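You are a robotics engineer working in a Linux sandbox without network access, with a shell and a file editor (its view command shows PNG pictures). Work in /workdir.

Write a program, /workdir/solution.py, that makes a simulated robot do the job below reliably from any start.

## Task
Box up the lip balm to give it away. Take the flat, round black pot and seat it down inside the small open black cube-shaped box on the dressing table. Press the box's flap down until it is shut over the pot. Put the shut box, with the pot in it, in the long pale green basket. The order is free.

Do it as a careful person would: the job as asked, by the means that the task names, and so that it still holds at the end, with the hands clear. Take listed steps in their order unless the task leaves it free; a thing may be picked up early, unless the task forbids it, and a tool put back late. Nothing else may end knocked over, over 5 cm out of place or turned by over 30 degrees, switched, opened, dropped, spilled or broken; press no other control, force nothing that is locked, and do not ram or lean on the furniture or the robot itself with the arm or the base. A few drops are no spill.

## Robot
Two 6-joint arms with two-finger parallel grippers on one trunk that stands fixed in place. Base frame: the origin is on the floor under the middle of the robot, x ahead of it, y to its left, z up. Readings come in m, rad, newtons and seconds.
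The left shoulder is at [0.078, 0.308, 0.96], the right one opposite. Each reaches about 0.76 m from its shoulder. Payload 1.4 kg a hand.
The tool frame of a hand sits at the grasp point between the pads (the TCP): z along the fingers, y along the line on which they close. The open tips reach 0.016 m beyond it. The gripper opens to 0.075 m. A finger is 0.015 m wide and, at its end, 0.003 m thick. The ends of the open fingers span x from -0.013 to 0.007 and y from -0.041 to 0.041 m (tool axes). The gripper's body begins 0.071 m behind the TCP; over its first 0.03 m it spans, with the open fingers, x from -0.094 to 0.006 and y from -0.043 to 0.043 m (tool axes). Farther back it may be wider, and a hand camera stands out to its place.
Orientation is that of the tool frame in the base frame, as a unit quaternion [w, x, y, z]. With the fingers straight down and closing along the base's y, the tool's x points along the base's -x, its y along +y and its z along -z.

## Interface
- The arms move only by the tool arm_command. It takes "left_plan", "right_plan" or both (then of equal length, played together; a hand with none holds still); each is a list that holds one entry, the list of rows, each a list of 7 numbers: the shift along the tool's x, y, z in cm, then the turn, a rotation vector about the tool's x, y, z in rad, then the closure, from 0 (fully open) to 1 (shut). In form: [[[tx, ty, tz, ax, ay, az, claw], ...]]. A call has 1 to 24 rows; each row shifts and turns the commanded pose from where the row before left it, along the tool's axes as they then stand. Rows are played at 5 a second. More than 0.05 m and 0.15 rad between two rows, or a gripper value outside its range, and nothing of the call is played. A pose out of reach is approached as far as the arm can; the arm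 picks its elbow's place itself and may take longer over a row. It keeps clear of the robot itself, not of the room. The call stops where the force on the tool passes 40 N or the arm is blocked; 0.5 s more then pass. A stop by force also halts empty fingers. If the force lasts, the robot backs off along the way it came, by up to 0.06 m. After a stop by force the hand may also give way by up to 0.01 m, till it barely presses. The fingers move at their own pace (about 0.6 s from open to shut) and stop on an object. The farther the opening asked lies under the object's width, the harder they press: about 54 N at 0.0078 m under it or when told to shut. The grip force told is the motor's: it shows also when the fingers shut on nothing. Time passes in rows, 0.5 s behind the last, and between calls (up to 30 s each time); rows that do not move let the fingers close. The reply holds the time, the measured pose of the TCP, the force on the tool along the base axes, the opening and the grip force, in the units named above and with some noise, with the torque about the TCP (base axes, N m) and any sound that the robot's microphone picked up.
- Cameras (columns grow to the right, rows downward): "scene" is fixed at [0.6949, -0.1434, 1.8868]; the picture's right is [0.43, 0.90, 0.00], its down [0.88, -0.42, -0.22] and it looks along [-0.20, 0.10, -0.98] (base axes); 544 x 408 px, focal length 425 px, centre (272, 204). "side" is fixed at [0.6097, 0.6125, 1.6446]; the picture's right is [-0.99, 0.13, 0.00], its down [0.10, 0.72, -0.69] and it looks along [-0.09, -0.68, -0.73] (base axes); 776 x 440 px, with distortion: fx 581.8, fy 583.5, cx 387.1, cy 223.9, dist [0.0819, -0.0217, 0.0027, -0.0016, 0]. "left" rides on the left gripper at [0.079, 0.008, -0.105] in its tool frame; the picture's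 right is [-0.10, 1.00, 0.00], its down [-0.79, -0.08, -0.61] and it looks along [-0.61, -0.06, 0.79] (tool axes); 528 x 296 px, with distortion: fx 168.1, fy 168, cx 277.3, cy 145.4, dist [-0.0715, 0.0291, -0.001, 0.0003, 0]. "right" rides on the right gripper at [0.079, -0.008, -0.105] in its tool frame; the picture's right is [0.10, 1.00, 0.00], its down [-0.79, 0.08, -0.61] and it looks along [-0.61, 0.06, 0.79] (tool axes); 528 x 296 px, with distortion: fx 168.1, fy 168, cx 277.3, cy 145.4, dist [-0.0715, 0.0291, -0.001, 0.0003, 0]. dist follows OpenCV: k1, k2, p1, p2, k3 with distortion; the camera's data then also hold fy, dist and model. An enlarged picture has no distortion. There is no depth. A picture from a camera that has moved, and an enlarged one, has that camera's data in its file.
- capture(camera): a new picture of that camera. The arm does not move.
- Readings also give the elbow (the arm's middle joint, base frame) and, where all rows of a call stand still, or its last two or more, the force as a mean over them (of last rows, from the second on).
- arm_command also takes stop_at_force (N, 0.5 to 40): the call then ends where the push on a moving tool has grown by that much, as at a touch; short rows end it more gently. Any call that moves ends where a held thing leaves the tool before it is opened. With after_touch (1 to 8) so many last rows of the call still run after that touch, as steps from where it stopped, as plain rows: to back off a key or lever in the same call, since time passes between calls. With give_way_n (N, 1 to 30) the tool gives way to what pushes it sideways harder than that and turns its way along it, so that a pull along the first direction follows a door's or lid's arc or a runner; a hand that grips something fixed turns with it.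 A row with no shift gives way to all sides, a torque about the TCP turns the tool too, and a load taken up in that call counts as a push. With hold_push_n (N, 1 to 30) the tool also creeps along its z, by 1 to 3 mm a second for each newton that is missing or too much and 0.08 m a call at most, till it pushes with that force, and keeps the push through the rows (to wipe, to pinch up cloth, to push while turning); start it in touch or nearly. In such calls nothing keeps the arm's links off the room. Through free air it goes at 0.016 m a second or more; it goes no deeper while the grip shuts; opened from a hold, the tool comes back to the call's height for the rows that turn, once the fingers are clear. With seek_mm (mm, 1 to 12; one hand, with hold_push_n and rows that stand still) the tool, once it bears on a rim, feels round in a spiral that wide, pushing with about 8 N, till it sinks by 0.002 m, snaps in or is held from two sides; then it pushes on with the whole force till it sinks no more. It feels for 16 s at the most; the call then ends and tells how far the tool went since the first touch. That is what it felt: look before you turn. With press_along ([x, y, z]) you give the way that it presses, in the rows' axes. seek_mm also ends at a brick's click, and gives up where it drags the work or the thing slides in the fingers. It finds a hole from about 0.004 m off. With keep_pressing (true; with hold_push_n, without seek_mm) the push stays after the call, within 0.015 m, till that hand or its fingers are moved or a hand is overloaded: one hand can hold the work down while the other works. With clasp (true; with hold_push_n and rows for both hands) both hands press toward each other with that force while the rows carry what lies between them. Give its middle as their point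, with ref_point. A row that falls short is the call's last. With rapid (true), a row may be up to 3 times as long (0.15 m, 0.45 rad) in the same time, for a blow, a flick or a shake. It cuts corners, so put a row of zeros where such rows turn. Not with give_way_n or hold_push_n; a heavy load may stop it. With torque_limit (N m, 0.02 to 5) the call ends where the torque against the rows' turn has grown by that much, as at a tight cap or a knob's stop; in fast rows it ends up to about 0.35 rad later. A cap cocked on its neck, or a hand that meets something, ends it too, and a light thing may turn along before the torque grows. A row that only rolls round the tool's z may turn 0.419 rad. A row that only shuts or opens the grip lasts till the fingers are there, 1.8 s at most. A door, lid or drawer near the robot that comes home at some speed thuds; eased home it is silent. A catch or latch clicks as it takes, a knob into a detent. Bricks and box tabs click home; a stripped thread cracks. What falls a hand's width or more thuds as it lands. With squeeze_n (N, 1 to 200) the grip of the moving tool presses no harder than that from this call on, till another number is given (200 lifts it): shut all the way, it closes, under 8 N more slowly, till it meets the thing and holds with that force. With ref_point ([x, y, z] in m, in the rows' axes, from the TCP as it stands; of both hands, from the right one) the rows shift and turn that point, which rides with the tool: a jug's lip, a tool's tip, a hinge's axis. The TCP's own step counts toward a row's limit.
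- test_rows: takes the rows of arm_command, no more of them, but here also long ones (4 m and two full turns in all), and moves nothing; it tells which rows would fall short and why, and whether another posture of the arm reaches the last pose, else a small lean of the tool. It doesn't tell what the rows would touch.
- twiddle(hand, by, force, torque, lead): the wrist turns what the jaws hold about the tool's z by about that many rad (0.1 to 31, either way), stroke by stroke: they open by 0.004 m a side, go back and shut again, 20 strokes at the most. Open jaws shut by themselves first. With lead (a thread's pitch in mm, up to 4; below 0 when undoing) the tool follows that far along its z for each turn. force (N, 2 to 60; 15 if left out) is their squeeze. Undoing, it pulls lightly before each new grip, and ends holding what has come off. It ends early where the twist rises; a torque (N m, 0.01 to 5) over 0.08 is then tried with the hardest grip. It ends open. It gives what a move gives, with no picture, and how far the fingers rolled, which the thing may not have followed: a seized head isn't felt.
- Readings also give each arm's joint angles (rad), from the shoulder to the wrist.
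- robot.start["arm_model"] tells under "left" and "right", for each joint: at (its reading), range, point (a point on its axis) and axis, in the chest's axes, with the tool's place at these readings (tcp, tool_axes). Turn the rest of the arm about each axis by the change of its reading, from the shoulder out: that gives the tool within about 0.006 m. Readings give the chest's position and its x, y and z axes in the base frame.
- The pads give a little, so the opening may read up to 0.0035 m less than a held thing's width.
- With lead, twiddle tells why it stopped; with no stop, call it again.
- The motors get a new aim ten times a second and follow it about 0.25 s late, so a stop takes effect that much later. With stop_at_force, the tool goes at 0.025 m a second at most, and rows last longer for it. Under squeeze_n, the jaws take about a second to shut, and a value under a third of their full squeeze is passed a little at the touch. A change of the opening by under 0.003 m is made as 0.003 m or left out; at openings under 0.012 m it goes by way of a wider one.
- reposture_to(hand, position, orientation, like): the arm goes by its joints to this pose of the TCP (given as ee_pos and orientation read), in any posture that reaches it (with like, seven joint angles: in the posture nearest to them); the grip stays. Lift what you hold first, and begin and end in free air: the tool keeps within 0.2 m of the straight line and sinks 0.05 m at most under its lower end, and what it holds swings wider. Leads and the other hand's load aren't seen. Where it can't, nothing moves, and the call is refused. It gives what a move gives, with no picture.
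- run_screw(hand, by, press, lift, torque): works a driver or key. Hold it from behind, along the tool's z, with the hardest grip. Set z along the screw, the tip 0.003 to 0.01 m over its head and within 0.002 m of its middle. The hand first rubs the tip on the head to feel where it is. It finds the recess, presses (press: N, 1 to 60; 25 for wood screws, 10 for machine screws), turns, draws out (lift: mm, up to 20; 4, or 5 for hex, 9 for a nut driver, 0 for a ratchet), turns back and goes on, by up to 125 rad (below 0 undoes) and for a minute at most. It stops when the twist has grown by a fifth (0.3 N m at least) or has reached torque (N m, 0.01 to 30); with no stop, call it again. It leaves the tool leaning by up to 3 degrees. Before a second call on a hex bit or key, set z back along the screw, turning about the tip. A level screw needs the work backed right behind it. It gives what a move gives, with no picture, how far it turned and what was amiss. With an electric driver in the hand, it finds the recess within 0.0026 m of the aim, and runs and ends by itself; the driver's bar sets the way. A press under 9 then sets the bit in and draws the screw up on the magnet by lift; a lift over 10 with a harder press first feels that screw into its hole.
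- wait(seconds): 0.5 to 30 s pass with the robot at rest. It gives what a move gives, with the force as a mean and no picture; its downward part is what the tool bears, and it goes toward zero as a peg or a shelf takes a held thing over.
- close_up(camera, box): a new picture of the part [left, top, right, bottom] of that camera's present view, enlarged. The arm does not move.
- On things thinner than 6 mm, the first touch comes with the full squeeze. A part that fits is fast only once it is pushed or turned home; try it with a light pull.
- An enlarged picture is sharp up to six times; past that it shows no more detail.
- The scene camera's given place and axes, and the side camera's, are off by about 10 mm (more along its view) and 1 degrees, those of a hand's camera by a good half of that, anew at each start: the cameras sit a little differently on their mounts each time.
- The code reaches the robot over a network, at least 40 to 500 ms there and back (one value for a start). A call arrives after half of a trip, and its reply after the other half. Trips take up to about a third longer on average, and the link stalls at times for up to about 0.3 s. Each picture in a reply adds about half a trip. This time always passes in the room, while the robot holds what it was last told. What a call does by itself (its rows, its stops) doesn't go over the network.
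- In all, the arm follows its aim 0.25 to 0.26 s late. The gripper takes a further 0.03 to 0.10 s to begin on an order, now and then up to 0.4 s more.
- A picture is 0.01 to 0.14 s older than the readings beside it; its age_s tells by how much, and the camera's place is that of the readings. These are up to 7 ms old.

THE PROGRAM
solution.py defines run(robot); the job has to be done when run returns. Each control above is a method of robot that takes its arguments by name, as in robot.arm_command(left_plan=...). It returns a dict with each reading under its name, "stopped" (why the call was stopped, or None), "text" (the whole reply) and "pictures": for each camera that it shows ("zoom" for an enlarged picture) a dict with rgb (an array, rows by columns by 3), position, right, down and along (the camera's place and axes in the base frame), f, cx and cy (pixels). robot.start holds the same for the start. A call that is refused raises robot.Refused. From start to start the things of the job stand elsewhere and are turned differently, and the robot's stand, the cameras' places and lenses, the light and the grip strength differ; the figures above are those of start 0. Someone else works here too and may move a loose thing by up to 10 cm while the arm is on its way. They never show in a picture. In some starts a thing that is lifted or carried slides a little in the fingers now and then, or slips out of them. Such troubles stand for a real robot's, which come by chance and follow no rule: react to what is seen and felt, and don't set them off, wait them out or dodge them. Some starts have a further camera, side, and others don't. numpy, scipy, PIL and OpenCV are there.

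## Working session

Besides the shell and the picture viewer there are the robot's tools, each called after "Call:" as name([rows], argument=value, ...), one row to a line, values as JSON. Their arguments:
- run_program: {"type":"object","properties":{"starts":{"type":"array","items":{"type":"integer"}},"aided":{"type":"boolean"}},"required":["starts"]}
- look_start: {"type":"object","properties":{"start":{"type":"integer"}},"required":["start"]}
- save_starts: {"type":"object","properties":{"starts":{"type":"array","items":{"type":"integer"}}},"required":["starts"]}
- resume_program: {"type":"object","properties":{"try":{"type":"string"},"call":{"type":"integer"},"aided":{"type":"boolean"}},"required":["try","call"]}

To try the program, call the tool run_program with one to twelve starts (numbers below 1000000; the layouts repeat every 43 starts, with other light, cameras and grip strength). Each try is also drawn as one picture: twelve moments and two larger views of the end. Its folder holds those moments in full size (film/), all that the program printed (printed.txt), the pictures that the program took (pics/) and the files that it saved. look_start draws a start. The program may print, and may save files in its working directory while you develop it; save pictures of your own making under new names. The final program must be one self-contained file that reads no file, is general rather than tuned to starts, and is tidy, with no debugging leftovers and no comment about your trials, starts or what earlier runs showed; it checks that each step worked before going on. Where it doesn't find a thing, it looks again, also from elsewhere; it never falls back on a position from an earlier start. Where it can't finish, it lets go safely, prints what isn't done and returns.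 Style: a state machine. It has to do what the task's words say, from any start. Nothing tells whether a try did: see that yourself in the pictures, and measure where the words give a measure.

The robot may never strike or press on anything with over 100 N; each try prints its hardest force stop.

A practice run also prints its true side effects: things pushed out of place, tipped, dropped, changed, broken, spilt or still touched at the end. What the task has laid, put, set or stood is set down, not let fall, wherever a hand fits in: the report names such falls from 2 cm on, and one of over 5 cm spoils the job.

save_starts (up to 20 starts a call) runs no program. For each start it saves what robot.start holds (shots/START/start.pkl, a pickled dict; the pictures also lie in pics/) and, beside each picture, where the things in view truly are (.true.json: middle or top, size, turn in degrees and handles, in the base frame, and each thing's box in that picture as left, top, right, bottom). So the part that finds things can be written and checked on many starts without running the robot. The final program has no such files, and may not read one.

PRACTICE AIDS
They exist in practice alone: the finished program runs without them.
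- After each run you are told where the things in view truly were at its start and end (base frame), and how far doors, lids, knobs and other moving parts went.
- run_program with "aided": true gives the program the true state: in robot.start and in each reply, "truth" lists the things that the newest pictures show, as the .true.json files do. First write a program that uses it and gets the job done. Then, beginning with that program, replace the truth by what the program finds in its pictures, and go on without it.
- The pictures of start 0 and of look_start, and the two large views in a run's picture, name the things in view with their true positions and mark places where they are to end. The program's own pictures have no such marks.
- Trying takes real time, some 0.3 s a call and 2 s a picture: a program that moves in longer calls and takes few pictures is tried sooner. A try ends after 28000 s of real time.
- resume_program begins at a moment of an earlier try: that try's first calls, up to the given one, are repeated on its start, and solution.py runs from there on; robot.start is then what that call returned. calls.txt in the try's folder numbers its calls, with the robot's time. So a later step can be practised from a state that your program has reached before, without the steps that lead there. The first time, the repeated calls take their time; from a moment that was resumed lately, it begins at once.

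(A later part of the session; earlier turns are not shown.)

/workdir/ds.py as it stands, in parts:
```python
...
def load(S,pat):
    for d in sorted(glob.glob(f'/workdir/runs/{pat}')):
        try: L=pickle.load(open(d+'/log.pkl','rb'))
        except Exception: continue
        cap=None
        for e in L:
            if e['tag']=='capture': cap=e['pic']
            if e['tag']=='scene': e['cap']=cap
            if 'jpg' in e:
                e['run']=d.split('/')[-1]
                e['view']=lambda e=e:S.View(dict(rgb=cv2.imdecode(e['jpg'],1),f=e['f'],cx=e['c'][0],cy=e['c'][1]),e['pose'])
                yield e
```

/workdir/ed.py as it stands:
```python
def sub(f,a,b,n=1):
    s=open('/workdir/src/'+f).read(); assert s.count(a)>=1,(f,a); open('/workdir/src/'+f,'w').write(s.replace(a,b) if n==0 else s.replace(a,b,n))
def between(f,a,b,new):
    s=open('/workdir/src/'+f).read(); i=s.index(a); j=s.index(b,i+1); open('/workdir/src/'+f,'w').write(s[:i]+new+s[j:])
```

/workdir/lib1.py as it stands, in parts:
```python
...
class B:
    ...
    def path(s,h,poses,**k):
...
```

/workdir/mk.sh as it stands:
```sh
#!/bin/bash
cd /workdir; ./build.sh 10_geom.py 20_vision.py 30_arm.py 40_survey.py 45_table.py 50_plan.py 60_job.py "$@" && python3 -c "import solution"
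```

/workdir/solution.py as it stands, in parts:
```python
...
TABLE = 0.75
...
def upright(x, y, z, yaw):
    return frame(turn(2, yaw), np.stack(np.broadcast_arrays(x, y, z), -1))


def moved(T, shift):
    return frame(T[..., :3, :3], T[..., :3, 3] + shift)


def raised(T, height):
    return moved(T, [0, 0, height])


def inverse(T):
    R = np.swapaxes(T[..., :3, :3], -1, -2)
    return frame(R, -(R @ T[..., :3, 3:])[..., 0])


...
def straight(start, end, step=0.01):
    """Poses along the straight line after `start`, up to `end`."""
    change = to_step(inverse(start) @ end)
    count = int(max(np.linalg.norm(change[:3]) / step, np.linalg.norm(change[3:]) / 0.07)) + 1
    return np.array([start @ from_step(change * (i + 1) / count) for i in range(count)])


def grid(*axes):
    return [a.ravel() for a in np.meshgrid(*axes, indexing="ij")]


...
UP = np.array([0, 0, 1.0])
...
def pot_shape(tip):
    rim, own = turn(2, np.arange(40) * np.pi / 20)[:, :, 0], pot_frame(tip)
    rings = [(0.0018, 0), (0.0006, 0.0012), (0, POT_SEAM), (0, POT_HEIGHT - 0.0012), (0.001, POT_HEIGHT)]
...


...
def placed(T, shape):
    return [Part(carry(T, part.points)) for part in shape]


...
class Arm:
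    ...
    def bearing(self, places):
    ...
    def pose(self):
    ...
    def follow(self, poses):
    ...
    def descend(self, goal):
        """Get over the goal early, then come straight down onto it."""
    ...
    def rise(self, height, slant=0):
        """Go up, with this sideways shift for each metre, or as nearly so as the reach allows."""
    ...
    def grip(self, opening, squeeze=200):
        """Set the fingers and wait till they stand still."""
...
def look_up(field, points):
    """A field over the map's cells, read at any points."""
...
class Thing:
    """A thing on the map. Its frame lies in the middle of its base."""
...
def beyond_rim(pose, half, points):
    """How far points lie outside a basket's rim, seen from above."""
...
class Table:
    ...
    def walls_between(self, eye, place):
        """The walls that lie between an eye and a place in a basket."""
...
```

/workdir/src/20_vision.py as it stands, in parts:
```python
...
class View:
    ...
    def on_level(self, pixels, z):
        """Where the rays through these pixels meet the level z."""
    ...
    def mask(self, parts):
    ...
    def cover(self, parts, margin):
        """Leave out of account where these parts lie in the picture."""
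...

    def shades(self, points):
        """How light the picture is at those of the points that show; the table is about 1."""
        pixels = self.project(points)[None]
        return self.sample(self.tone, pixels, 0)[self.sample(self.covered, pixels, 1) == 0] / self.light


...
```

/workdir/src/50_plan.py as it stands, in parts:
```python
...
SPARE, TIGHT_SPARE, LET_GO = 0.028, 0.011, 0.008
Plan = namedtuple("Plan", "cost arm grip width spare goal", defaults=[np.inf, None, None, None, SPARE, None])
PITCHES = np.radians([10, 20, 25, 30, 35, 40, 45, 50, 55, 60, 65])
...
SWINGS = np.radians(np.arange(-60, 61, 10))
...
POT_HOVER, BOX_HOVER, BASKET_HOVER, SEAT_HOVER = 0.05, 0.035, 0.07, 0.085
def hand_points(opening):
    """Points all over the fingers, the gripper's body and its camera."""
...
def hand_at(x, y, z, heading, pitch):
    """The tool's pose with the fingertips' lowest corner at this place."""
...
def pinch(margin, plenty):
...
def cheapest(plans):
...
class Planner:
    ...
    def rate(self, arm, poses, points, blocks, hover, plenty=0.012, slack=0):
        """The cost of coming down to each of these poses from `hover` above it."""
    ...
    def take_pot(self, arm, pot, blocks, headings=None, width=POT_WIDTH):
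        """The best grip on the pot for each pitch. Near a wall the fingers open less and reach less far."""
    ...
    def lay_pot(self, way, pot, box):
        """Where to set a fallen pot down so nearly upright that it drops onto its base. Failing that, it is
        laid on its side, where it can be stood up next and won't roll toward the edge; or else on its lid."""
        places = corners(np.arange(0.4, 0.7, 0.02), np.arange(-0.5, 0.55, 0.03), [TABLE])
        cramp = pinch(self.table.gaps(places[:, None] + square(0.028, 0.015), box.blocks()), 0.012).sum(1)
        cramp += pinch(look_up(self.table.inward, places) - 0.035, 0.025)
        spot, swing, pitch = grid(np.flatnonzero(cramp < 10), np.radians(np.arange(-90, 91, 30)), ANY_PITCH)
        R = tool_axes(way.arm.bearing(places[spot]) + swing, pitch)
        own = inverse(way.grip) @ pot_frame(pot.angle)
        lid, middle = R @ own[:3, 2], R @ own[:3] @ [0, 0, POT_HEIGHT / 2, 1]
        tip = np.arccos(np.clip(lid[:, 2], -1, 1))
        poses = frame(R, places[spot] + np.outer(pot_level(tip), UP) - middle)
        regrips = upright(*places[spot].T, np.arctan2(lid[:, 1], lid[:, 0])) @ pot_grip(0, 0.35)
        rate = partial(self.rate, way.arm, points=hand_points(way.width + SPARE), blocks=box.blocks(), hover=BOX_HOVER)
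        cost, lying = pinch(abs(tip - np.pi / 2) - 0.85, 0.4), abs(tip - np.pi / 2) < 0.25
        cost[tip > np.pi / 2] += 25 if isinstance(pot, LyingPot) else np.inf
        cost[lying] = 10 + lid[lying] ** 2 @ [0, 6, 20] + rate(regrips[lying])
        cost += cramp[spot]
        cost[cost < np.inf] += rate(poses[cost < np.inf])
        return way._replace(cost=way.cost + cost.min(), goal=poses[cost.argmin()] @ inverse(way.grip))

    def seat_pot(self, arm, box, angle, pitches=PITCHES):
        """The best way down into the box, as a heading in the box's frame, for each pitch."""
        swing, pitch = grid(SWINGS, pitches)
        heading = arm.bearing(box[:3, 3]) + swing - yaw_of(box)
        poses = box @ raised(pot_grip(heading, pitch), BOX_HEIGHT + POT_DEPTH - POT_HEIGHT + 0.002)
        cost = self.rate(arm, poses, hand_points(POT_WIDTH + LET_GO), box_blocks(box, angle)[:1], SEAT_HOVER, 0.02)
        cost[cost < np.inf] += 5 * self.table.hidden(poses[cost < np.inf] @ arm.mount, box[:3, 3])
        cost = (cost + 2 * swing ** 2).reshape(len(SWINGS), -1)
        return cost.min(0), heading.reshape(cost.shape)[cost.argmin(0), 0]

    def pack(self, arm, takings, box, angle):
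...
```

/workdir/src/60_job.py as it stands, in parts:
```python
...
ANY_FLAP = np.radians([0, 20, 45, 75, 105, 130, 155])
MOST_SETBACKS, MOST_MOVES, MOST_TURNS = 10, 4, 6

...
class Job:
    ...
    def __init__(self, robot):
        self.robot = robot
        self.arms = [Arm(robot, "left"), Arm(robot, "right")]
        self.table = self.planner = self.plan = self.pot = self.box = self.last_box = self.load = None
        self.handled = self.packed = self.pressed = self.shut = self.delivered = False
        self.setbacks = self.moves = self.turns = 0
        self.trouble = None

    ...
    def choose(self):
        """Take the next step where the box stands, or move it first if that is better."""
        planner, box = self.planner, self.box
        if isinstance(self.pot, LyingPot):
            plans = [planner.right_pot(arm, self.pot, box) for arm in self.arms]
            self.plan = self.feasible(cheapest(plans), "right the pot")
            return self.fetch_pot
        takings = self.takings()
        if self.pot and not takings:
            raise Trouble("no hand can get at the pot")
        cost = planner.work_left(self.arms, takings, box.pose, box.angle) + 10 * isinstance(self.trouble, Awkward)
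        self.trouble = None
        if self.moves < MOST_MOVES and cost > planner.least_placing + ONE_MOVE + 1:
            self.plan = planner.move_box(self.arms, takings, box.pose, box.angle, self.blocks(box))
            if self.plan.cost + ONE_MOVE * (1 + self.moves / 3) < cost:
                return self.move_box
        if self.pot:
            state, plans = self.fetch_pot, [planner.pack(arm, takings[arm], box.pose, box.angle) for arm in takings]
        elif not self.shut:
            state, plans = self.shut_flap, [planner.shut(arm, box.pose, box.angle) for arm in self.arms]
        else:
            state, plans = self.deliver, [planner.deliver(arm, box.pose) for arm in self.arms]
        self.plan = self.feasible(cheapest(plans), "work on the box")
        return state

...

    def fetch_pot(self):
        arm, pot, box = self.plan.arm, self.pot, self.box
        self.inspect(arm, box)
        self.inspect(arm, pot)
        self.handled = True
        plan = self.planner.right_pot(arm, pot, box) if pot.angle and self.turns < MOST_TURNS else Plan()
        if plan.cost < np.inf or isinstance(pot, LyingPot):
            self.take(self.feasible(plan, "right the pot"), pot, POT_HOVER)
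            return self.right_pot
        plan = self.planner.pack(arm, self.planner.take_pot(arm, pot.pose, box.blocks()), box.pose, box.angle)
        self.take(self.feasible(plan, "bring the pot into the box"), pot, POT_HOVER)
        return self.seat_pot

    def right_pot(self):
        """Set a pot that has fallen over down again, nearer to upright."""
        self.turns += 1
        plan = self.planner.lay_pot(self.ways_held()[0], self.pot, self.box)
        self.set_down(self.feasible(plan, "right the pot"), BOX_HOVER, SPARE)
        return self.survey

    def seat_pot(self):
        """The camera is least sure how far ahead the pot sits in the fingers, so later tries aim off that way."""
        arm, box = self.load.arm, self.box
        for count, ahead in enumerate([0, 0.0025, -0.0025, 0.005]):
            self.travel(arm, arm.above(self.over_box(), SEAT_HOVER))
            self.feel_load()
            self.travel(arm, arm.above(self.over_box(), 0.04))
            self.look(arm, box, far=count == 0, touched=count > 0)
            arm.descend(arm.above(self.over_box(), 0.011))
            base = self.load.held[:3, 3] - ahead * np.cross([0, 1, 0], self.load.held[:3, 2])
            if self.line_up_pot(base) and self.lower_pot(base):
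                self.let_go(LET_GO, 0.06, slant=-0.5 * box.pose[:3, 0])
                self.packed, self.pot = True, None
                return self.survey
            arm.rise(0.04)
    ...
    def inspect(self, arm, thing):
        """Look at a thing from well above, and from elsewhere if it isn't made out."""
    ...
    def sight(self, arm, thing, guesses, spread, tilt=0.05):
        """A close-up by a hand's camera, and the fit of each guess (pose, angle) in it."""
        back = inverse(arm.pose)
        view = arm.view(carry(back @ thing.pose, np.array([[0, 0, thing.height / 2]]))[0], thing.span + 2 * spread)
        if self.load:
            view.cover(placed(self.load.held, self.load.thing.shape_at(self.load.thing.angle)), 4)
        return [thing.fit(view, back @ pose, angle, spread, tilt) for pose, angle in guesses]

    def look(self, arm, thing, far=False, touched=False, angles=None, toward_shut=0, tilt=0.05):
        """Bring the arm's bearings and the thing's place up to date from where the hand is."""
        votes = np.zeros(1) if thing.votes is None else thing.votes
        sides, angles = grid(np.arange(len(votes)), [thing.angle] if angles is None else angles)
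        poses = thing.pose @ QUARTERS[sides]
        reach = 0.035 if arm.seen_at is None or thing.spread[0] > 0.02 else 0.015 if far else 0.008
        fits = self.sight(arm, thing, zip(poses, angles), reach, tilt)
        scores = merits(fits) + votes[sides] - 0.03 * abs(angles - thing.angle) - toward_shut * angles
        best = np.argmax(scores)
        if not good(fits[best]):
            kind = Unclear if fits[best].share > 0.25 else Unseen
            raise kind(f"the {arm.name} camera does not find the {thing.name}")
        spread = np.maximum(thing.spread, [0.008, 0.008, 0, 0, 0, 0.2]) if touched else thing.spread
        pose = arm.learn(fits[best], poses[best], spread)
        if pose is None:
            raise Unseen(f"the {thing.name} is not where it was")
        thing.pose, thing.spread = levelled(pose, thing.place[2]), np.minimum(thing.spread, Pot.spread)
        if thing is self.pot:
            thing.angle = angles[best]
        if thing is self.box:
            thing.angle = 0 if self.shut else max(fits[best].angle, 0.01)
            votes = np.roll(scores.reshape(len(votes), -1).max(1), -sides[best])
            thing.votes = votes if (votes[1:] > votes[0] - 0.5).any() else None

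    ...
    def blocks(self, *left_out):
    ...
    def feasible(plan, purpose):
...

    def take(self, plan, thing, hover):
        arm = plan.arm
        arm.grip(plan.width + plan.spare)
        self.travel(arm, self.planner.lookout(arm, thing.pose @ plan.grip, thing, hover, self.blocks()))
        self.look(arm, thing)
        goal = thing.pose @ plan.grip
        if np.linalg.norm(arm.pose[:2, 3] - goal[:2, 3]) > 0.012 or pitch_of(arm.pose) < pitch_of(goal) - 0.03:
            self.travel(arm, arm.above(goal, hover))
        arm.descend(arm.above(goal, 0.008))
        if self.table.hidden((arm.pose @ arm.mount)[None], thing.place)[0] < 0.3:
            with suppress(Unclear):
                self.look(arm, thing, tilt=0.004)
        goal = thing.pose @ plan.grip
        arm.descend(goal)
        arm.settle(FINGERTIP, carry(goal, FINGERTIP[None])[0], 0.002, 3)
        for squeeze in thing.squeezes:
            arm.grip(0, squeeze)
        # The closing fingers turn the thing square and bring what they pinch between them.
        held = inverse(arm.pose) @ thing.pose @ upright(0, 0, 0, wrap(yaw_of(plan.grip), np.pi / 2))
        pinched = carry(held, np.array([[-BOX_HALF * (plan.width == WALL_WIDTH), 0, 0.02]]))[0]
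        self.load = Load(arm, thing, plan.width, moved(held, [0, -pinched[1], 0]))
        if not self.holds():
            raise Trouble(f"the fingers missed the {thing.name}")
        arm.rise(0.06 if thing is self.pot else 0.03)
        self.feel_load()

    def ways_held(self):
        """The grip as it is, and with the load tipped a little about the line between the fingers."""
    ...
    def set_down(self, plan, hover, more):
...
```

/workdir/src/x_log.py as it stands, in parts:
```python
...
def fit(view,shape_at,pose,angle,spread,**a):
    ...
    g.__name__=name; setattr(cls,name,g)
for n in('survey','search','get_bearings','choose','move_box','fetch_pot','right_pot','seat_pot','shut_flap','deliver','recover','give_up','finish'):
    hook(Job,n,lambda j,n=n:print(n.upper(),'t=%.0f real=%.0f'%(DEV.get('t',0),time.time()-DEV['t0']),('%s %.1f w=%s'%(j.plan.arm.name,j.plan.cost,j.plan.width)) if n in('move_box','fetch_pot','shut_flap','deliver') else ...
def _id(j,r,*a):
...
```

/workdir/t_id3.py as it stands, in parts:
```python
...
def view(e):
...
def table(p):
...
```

View /tmp/a.png

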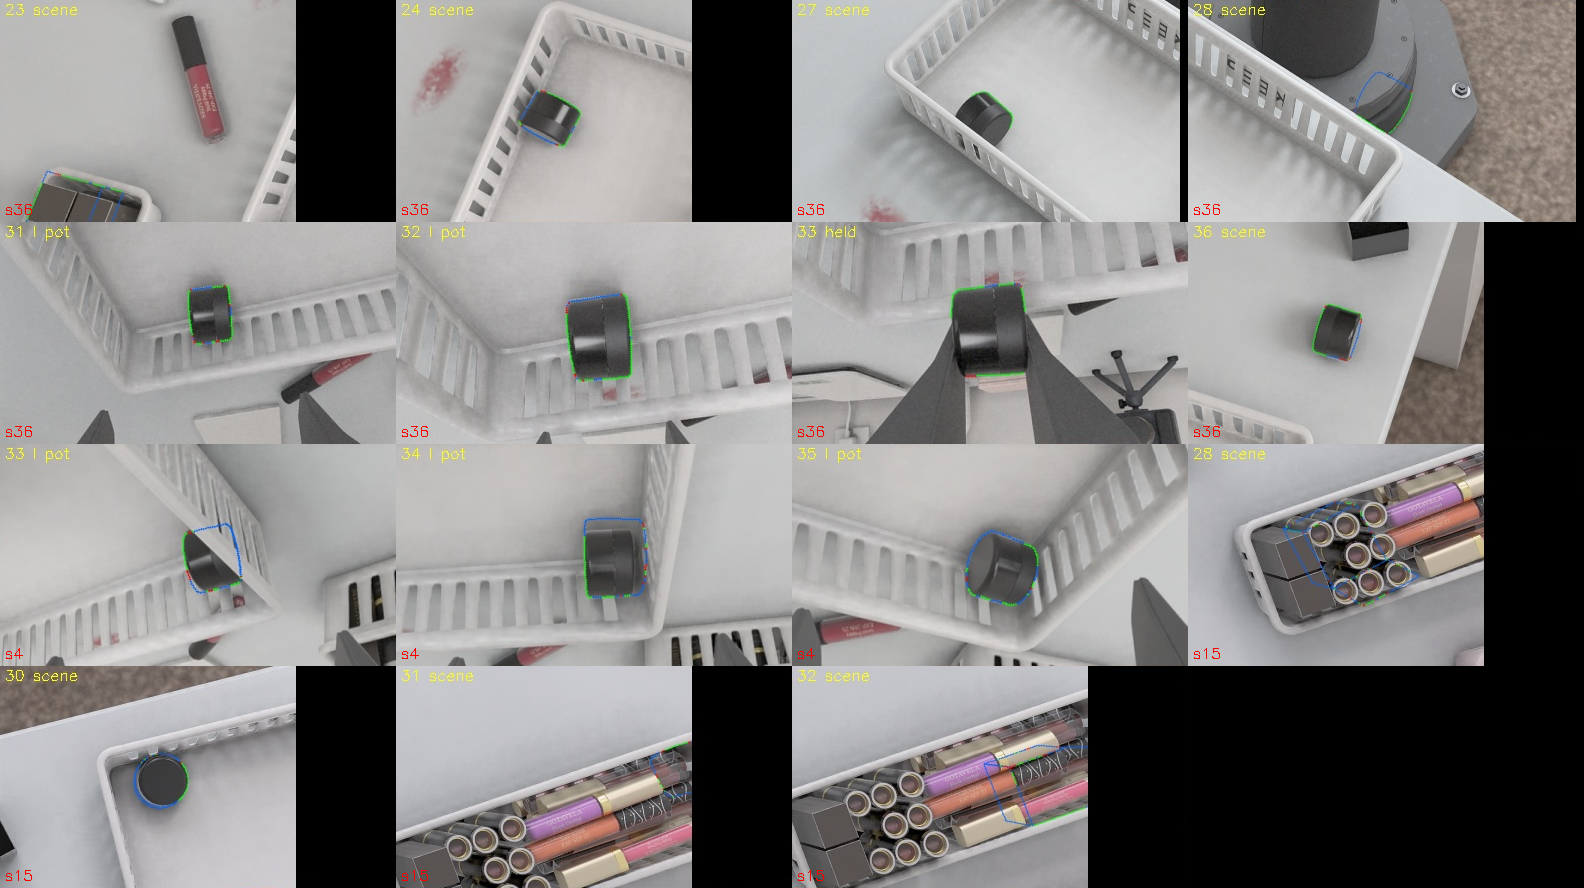

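```bash
cd /workdir; cat > /tmp/e5.py <<'E'
import sys; sys.path.insert(0,'/workdir')
from ed import *
sub('20_vision.py','''    def shades(self, points):''','''    def overlap(self, parts):
        """How well these parts coincide with a dark patch, from 0 to 1."""
        whole = self.mask(parts)
        width = int(np.sqrt(whole.sum()) / 3) | 1
        inside, around = whole > self.covered, cv2.dilate(whole, np.ones((width, width))) > (whole | self.covered)
        if not inside.any() or not around.any():
            return 0
        dark = self.tone < 0.3 * np.median(self.tone[inside]) + 0.45 * np.median(self.tone[around])
        return dark[inside].sum() / (inside.sum() + dark[around].sum())

    def shades(self, points):''')
sub('50_plan.py','''        cramp += pinch(look_up(self.table.inward, places) - 0.035, 0.025)
''','''        cramp += pinch(look_up(self.table.inward, places) - 0.035, 0.025)
        cramp += 6 * np.linalg.norm(places - pot.place, axis=1)
''')
sub('50_plan.py','''    def seat_pot(''','''    def drag_pot(self, arm, pot, box):
        """How to hold the closed fingers that slide the pot toward its basket's middle, or else toward the arm."""
        aims = [pose[:3, 3] for pose, half in self.table.baskets if beyond_rim(pose, half, pot.place) < 0]
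        way = ((aims + [arm.base])[0] - pot.place) * [1, 1, 0]
        way *= 0.04 / max(np.linalg.norm(way), 0.001)
        swing, pitch, lead = grid(SWINGS, PITCHES, [0, 0.2])
        poses = hand_at(*(pot.place + pot.top * UP + np.outer(lead, way)).T, arm.bearing(pot.place) + swing, pitch)
        cost = sum(self.rate(arm, moved(poses, shift), hand_points(0.002), box.blocks(), POT_HOVER)
                   for shift in (0, way)) + ((pitch - 0.5) / 0.5) ** 2 + 10 * lead
        return Plan(cost.min(), arm, inverse(pot.pose) @ poses[cost.argmin()], 0, 0.002, way)

    def seat_pot(''')
between('60_job.py','        if isinstance(self.pot, LyingPot):','        cost = planner.work_left','''        takings = self.takings()
        if self.pot and (not takings or isinstance(self.pot, LyingPot)):
            plans = [planner.drag_pot(arm, self.pot, box) for arm in self.arms]
            self.plan = self.feasible(cheapest(plans), "get at the pot")
            return self.fetch_pot
''')
between('60_job.py','    def fetch_pot(','    def seat_pot(','''    def fetch_pot(self):
        """Take the pot, unless it has fallen over or has to be slid clear of a wall first."""
        arm, planner, pot, box = self.plan.arm, self.planner, self.pot, self.box
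        self.inspect(arm, box)
        self.inspect(arm, pot)
        self.handled = True
        takings = [] if isinstance(pot, LyingPot) else planner.take_pot(arm, pot.pose, box.blocks())
        if self.shifts < MOST_SHIFTS:
            self.plan = planner.right_pot(arm, pot, box) if pot.angle else Plan()
            if self.plan.cost < np.inf:
                return self.right_pot
            self.plan = planner.drag_pot(arm, pot, box)
            if self.plan.cost + 10 < cheapest(takings).cost:
                return self.drag_pot
        plan = planner.pack(arm, takings, box.pose, box.angle)
        self.take(self.feasible(plan, "bring the pot into the box"), pot, POT_HOVER)
        return self.seat_pot

    def right_pot(self):
        self.shifts += 1
        self.take(self.plan, self.pot, POT_HOVER)
        plan = self.planner.lay_pot(self.ways_held()[0], self.pot, self.box)
        self.set_down(self.feasible(plan, "right the pot"), BOX_HOVER, SPARE)
        return self.survey

    def drag_pot(self):
        self.shifts += 1
        arm, start = self.plan.arm, self.approach(self.plan, self.pot, POT_HOVER)
        arm.descend(raised(start, -0.007))
        arm.follow(raised(straight(start, moved(start, self.plan.goal), 0.004), -0.007))
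        arm.rise(0.06)
        return self.survey

''')
sub('60_job.py','MOST_TURNS = 10, 4, 6','MOST_SHIFTS = 10, 4, 7')
sub('60_job.py','self.turns = 0','self.shifts = 0')
sub('60_job.py','''    def take(self, plan, thing, hover):
        arm = plan.arm
''','''    def approach(self, plan, thing, hover):
        """Bring the hand down by sight to just over its grip on a thing, and return the pose of that grip."""
        arm = plan.arm
''')
sub('60_job.py','''        goal = thing.pose @ plan.grip
        arm.descend(goal)
''','''        return thing.pose @ plan.grip

    def take(self, plan, thing, hover):
        arm, goal = plan.arm, self.approach(plan, thing, hover)
        arm.descend(goal)
''')
sub('60_job.py','''        if self.load:
            view.cover(placed(self.load.held,''','''        if thing is self.pot:
            view.cover(placed(back, self.table.walls_between((arm.pose @ arm.mount)[:3, 3], thing.place)), 2)
        if self.load:
            view.cover(placed(self.load.held,''')
sub('x_log.py',"'fetch_pot','right_pot',","'fetch_pot','right_pot','drag_pot',")
sub('x_log.py',"if n in('move_box','fetch_pot',","if n in('move_box','fetch_pot','right_pot','drag_pot',")
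E
python3 /tmp/e5.py; ./mk.sh; cat ds.py; cat > t_iou.py <<'E'
import sys,solution as S,ds,numpy as np,cv2
from solution import *
import t_id3 as T
from multiprocessing import Pool
def cases(pat,neg):
    seen=set()
    for e in ds.load(S,pat):
        if e['tag']!='scene' or e['cap'] is None: continue
        v=e['view'](); h,w=v.tone.shape; Tr=e['truth']
        if 'lip balm box' not in Tr or 'lip balm pot' not in Tr: continue
        spot=v.on_level([[w/2,h/2]],TABLE+.025)[0]-[0,0,.025]
        d={k:np.linalg.norm(spot[:2]-Tr[k]['centre'][:2]) for k in('lip balm box','lip balm pot')}
        kind='box' if d['lip balm box']<.045 else 'pot' if d['lip balm pot']<.045 else 'other' if min(d.values())>.09 else None
        cam='scene' if v.pose[2,3]>1.75 else 'side' if v.pose[2,3]>1.4 else 'hand'
        key=(e['run'],kind,tuple(np.round(spot[:2]/.02)),cam)
        if key in seen or kind is None or (kind=='box' and len(seen)%4) or (neg and kind=='pot' and len(seen)%3): continue
        seen.add(key); e=dict(e); del e['view']
        yield dict(e=e,kind=kind,cam=cam,spot=spot,tilt=Tr['lip balm pot'].get('tilt'))
def one(c):
    v=T.view(c['e']); turned=upright(*c['spot'],np.radians(np.arange(0,180,15))); out=[]
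    for kind,poses in((Pot,turned[:1]),(LyingPot,turned)):
        fits=[Thing.fit(kind(None),v,p,kind.angle,.012,.015) for p in poses]
        r=[(F.share,v.overlap(placed(F.pose,pot_shape(F.angle))),F.hits,(F.pose[2,3]-TABLE)*1000) if F.hits else (0,0,0,0) for F in fits]
        out.append(max(r,key=lambda x:x[0]+2*x[1]))
    return out
if __name__=='__main__':
    C=list(cases(sys.argv[1],0))+(list(cases(sys.argv[2],1)) if len(sys.argv)>2 else []); R={}
    for c,(a,b) in zip(C,Pool(2).map(one,C)):
        k=c['kind']+(str(c['tilt']) if c['kind']=='pot' else ''); R.setdefault(k,[]).append(a+b)
        if k in('pot90','pot180') or (k=='pot0' and (a[1]<.85 or a[0]<.7)) or (c['kind']!='pot' and max(a[1],b[1])>.74):
            print(c['e']['run'],c['e']['n'],c['cam'],k,'stand %.2f %.2f h%d z%.0f'%a,'| lie %.2f %.2f h%d z%.0f'%b)
    for k,r in R.items(): print(k,len(r),np.percentile(r,[0,50,100],axis=0)[:,[0,1,4,5]].round(2).tolist())
E
export OMP_NUM_THREADS=1 OPENBLAS_NUM_THREADS=1; time python3 t_iou.py '026_*' '02[34]_*'
```

```text
# dataset of logged views
import pickle,glob,cv2,numpy as np
def load(S,pat):
    for d in sorted(glob.glob(f'/workdir/runs/{pat}')):
        try: L=pickle.load(open(d+'/log.pkl','rb'))
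        except Exception: continue
        cap=None
        for e in L:
            if e['tag']=='capture': cap=e['pic']
            if e['tag']=='scene': e['cap']=cap
            if 'jpg' in e:
                e['run']=d.split('/')[-1]
                e['view']=lambda e=e:S.View(dict(rgb=cv2.imdecode(e['jpg'],1),f=e['f'],cx=e['c'][0],cy=e['c'][1]),e['pose'])
                yield e
026_start0 27 scene pot180 stand 0.97 0.77 h114 z-11 | lie 0.49 0.73 h57 z27
026_start12 18 scene pot0 stand 0.93 0.83 h121 z6 | lie 0.20 0.81 h24 z1
026_start15 30 scene pot180 stand 0.46 0.79 h63 z38 | lie 0.16 0.80 h17 z21
026_start15 37 side pot180 stand 0.48 0.41 h76 z-1 | lie 0.26 0.47 h28 z2
026_start15 38 side pot180 stand 0.97 0.89 h60 z-10 | lie 0.93 0.90 h28 z-6
026_start20 20 scene pot90 stand 0.13 0.69 h17 z-20 | lie 0.83 0.86 h88 z-27
026_start20 28 scene pot90 stand 0.27 0.65 h36 z19 | lie 0.62 0.78 h78 z-21
026_start20 29 scene box stand 0.15 0.61 h19 z8 | lie 0.37 0.78 h49 z85
026_start20 31 side pot90 stand 0.18 0.81 h30 z4 | lie 0.80 0.81 h104 z-12
026_start29 34 scene pot0 stand 1.15 0.83 h141 z13 | lie 0.21 0.81 h25 z16
026_start36 24 scene pot90 stand 0.15 0.60 h19 z-15 | lie 0.43 0.73 h44 z-55
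026_start36 27 side pot90 stand 0.20 0.52 h18 z2 | lie 1.12 0.81 h56 z-21
026_start36 36 scene pot90 stand 0.20 0.74 h25 z-24 | lie 0.62 0.89 h63 z-24
026_start36 39 side pot90 stand 0.20 0.78 h33 z-50 | lie 0.94 0.82 h130 z-18
026_start4 19 scene pot90 stand 0.19 0.82 h22 z-20 | lie 0.77 0.88 h70 z-25
026_start8 8 scene box stand 0.13 0.65 h20 z4 | lie 0.40 0.88 h56 z124
026_start8 62 hand box stand 0.18 0.65 h20 z8 | lie 0.42 0.78 h34 z-13
026_start8 64 hand other stand 0.30 0.76 h24 z27 | lie 0.63 0.80 h45 z36
026_start8 77 hand box stand 0.19 0.62 h32 z42 | lie 0.31 0.79 h62 z72
023_start116 0 scene box stand 0.30 0.73 h39 z13 | lie 0.40 0.74 h52 z50
other 68 [[0.0, 0.0, 0.0, 0.0], [0.11, 0.37, 0.21, 0.41], [0.38, 0.76, 0.64, 0.8]]
pot0 24 [[0.86, 0.83, 0.19, 0.77], [1.06, 0.88, 0.3, 0.85], [1.2, 0.95, 0.4, 0.91]]
box 26 [[0.11, 0.0, 0.27, 0.58], [0.18, 0.62, 0.41, 0.7], [0.3, 0.73, 0.52, 0.88]]
pot180 4 [[0.46, 0.41, 0.16, 0.47], [0.73, 0.78, 0.37, 0.76], [0.97, 0.89, 0.93, 0.9]]
pot90 8 [[0.13, 0.52, 0.43, 0.73], [0.19, 0.72, 0.79, 0.82], [0.27, 0.82, 1.12, 0.89]]
real	0m35.095s
user	0m56.899s
sys	0m0.822s
```

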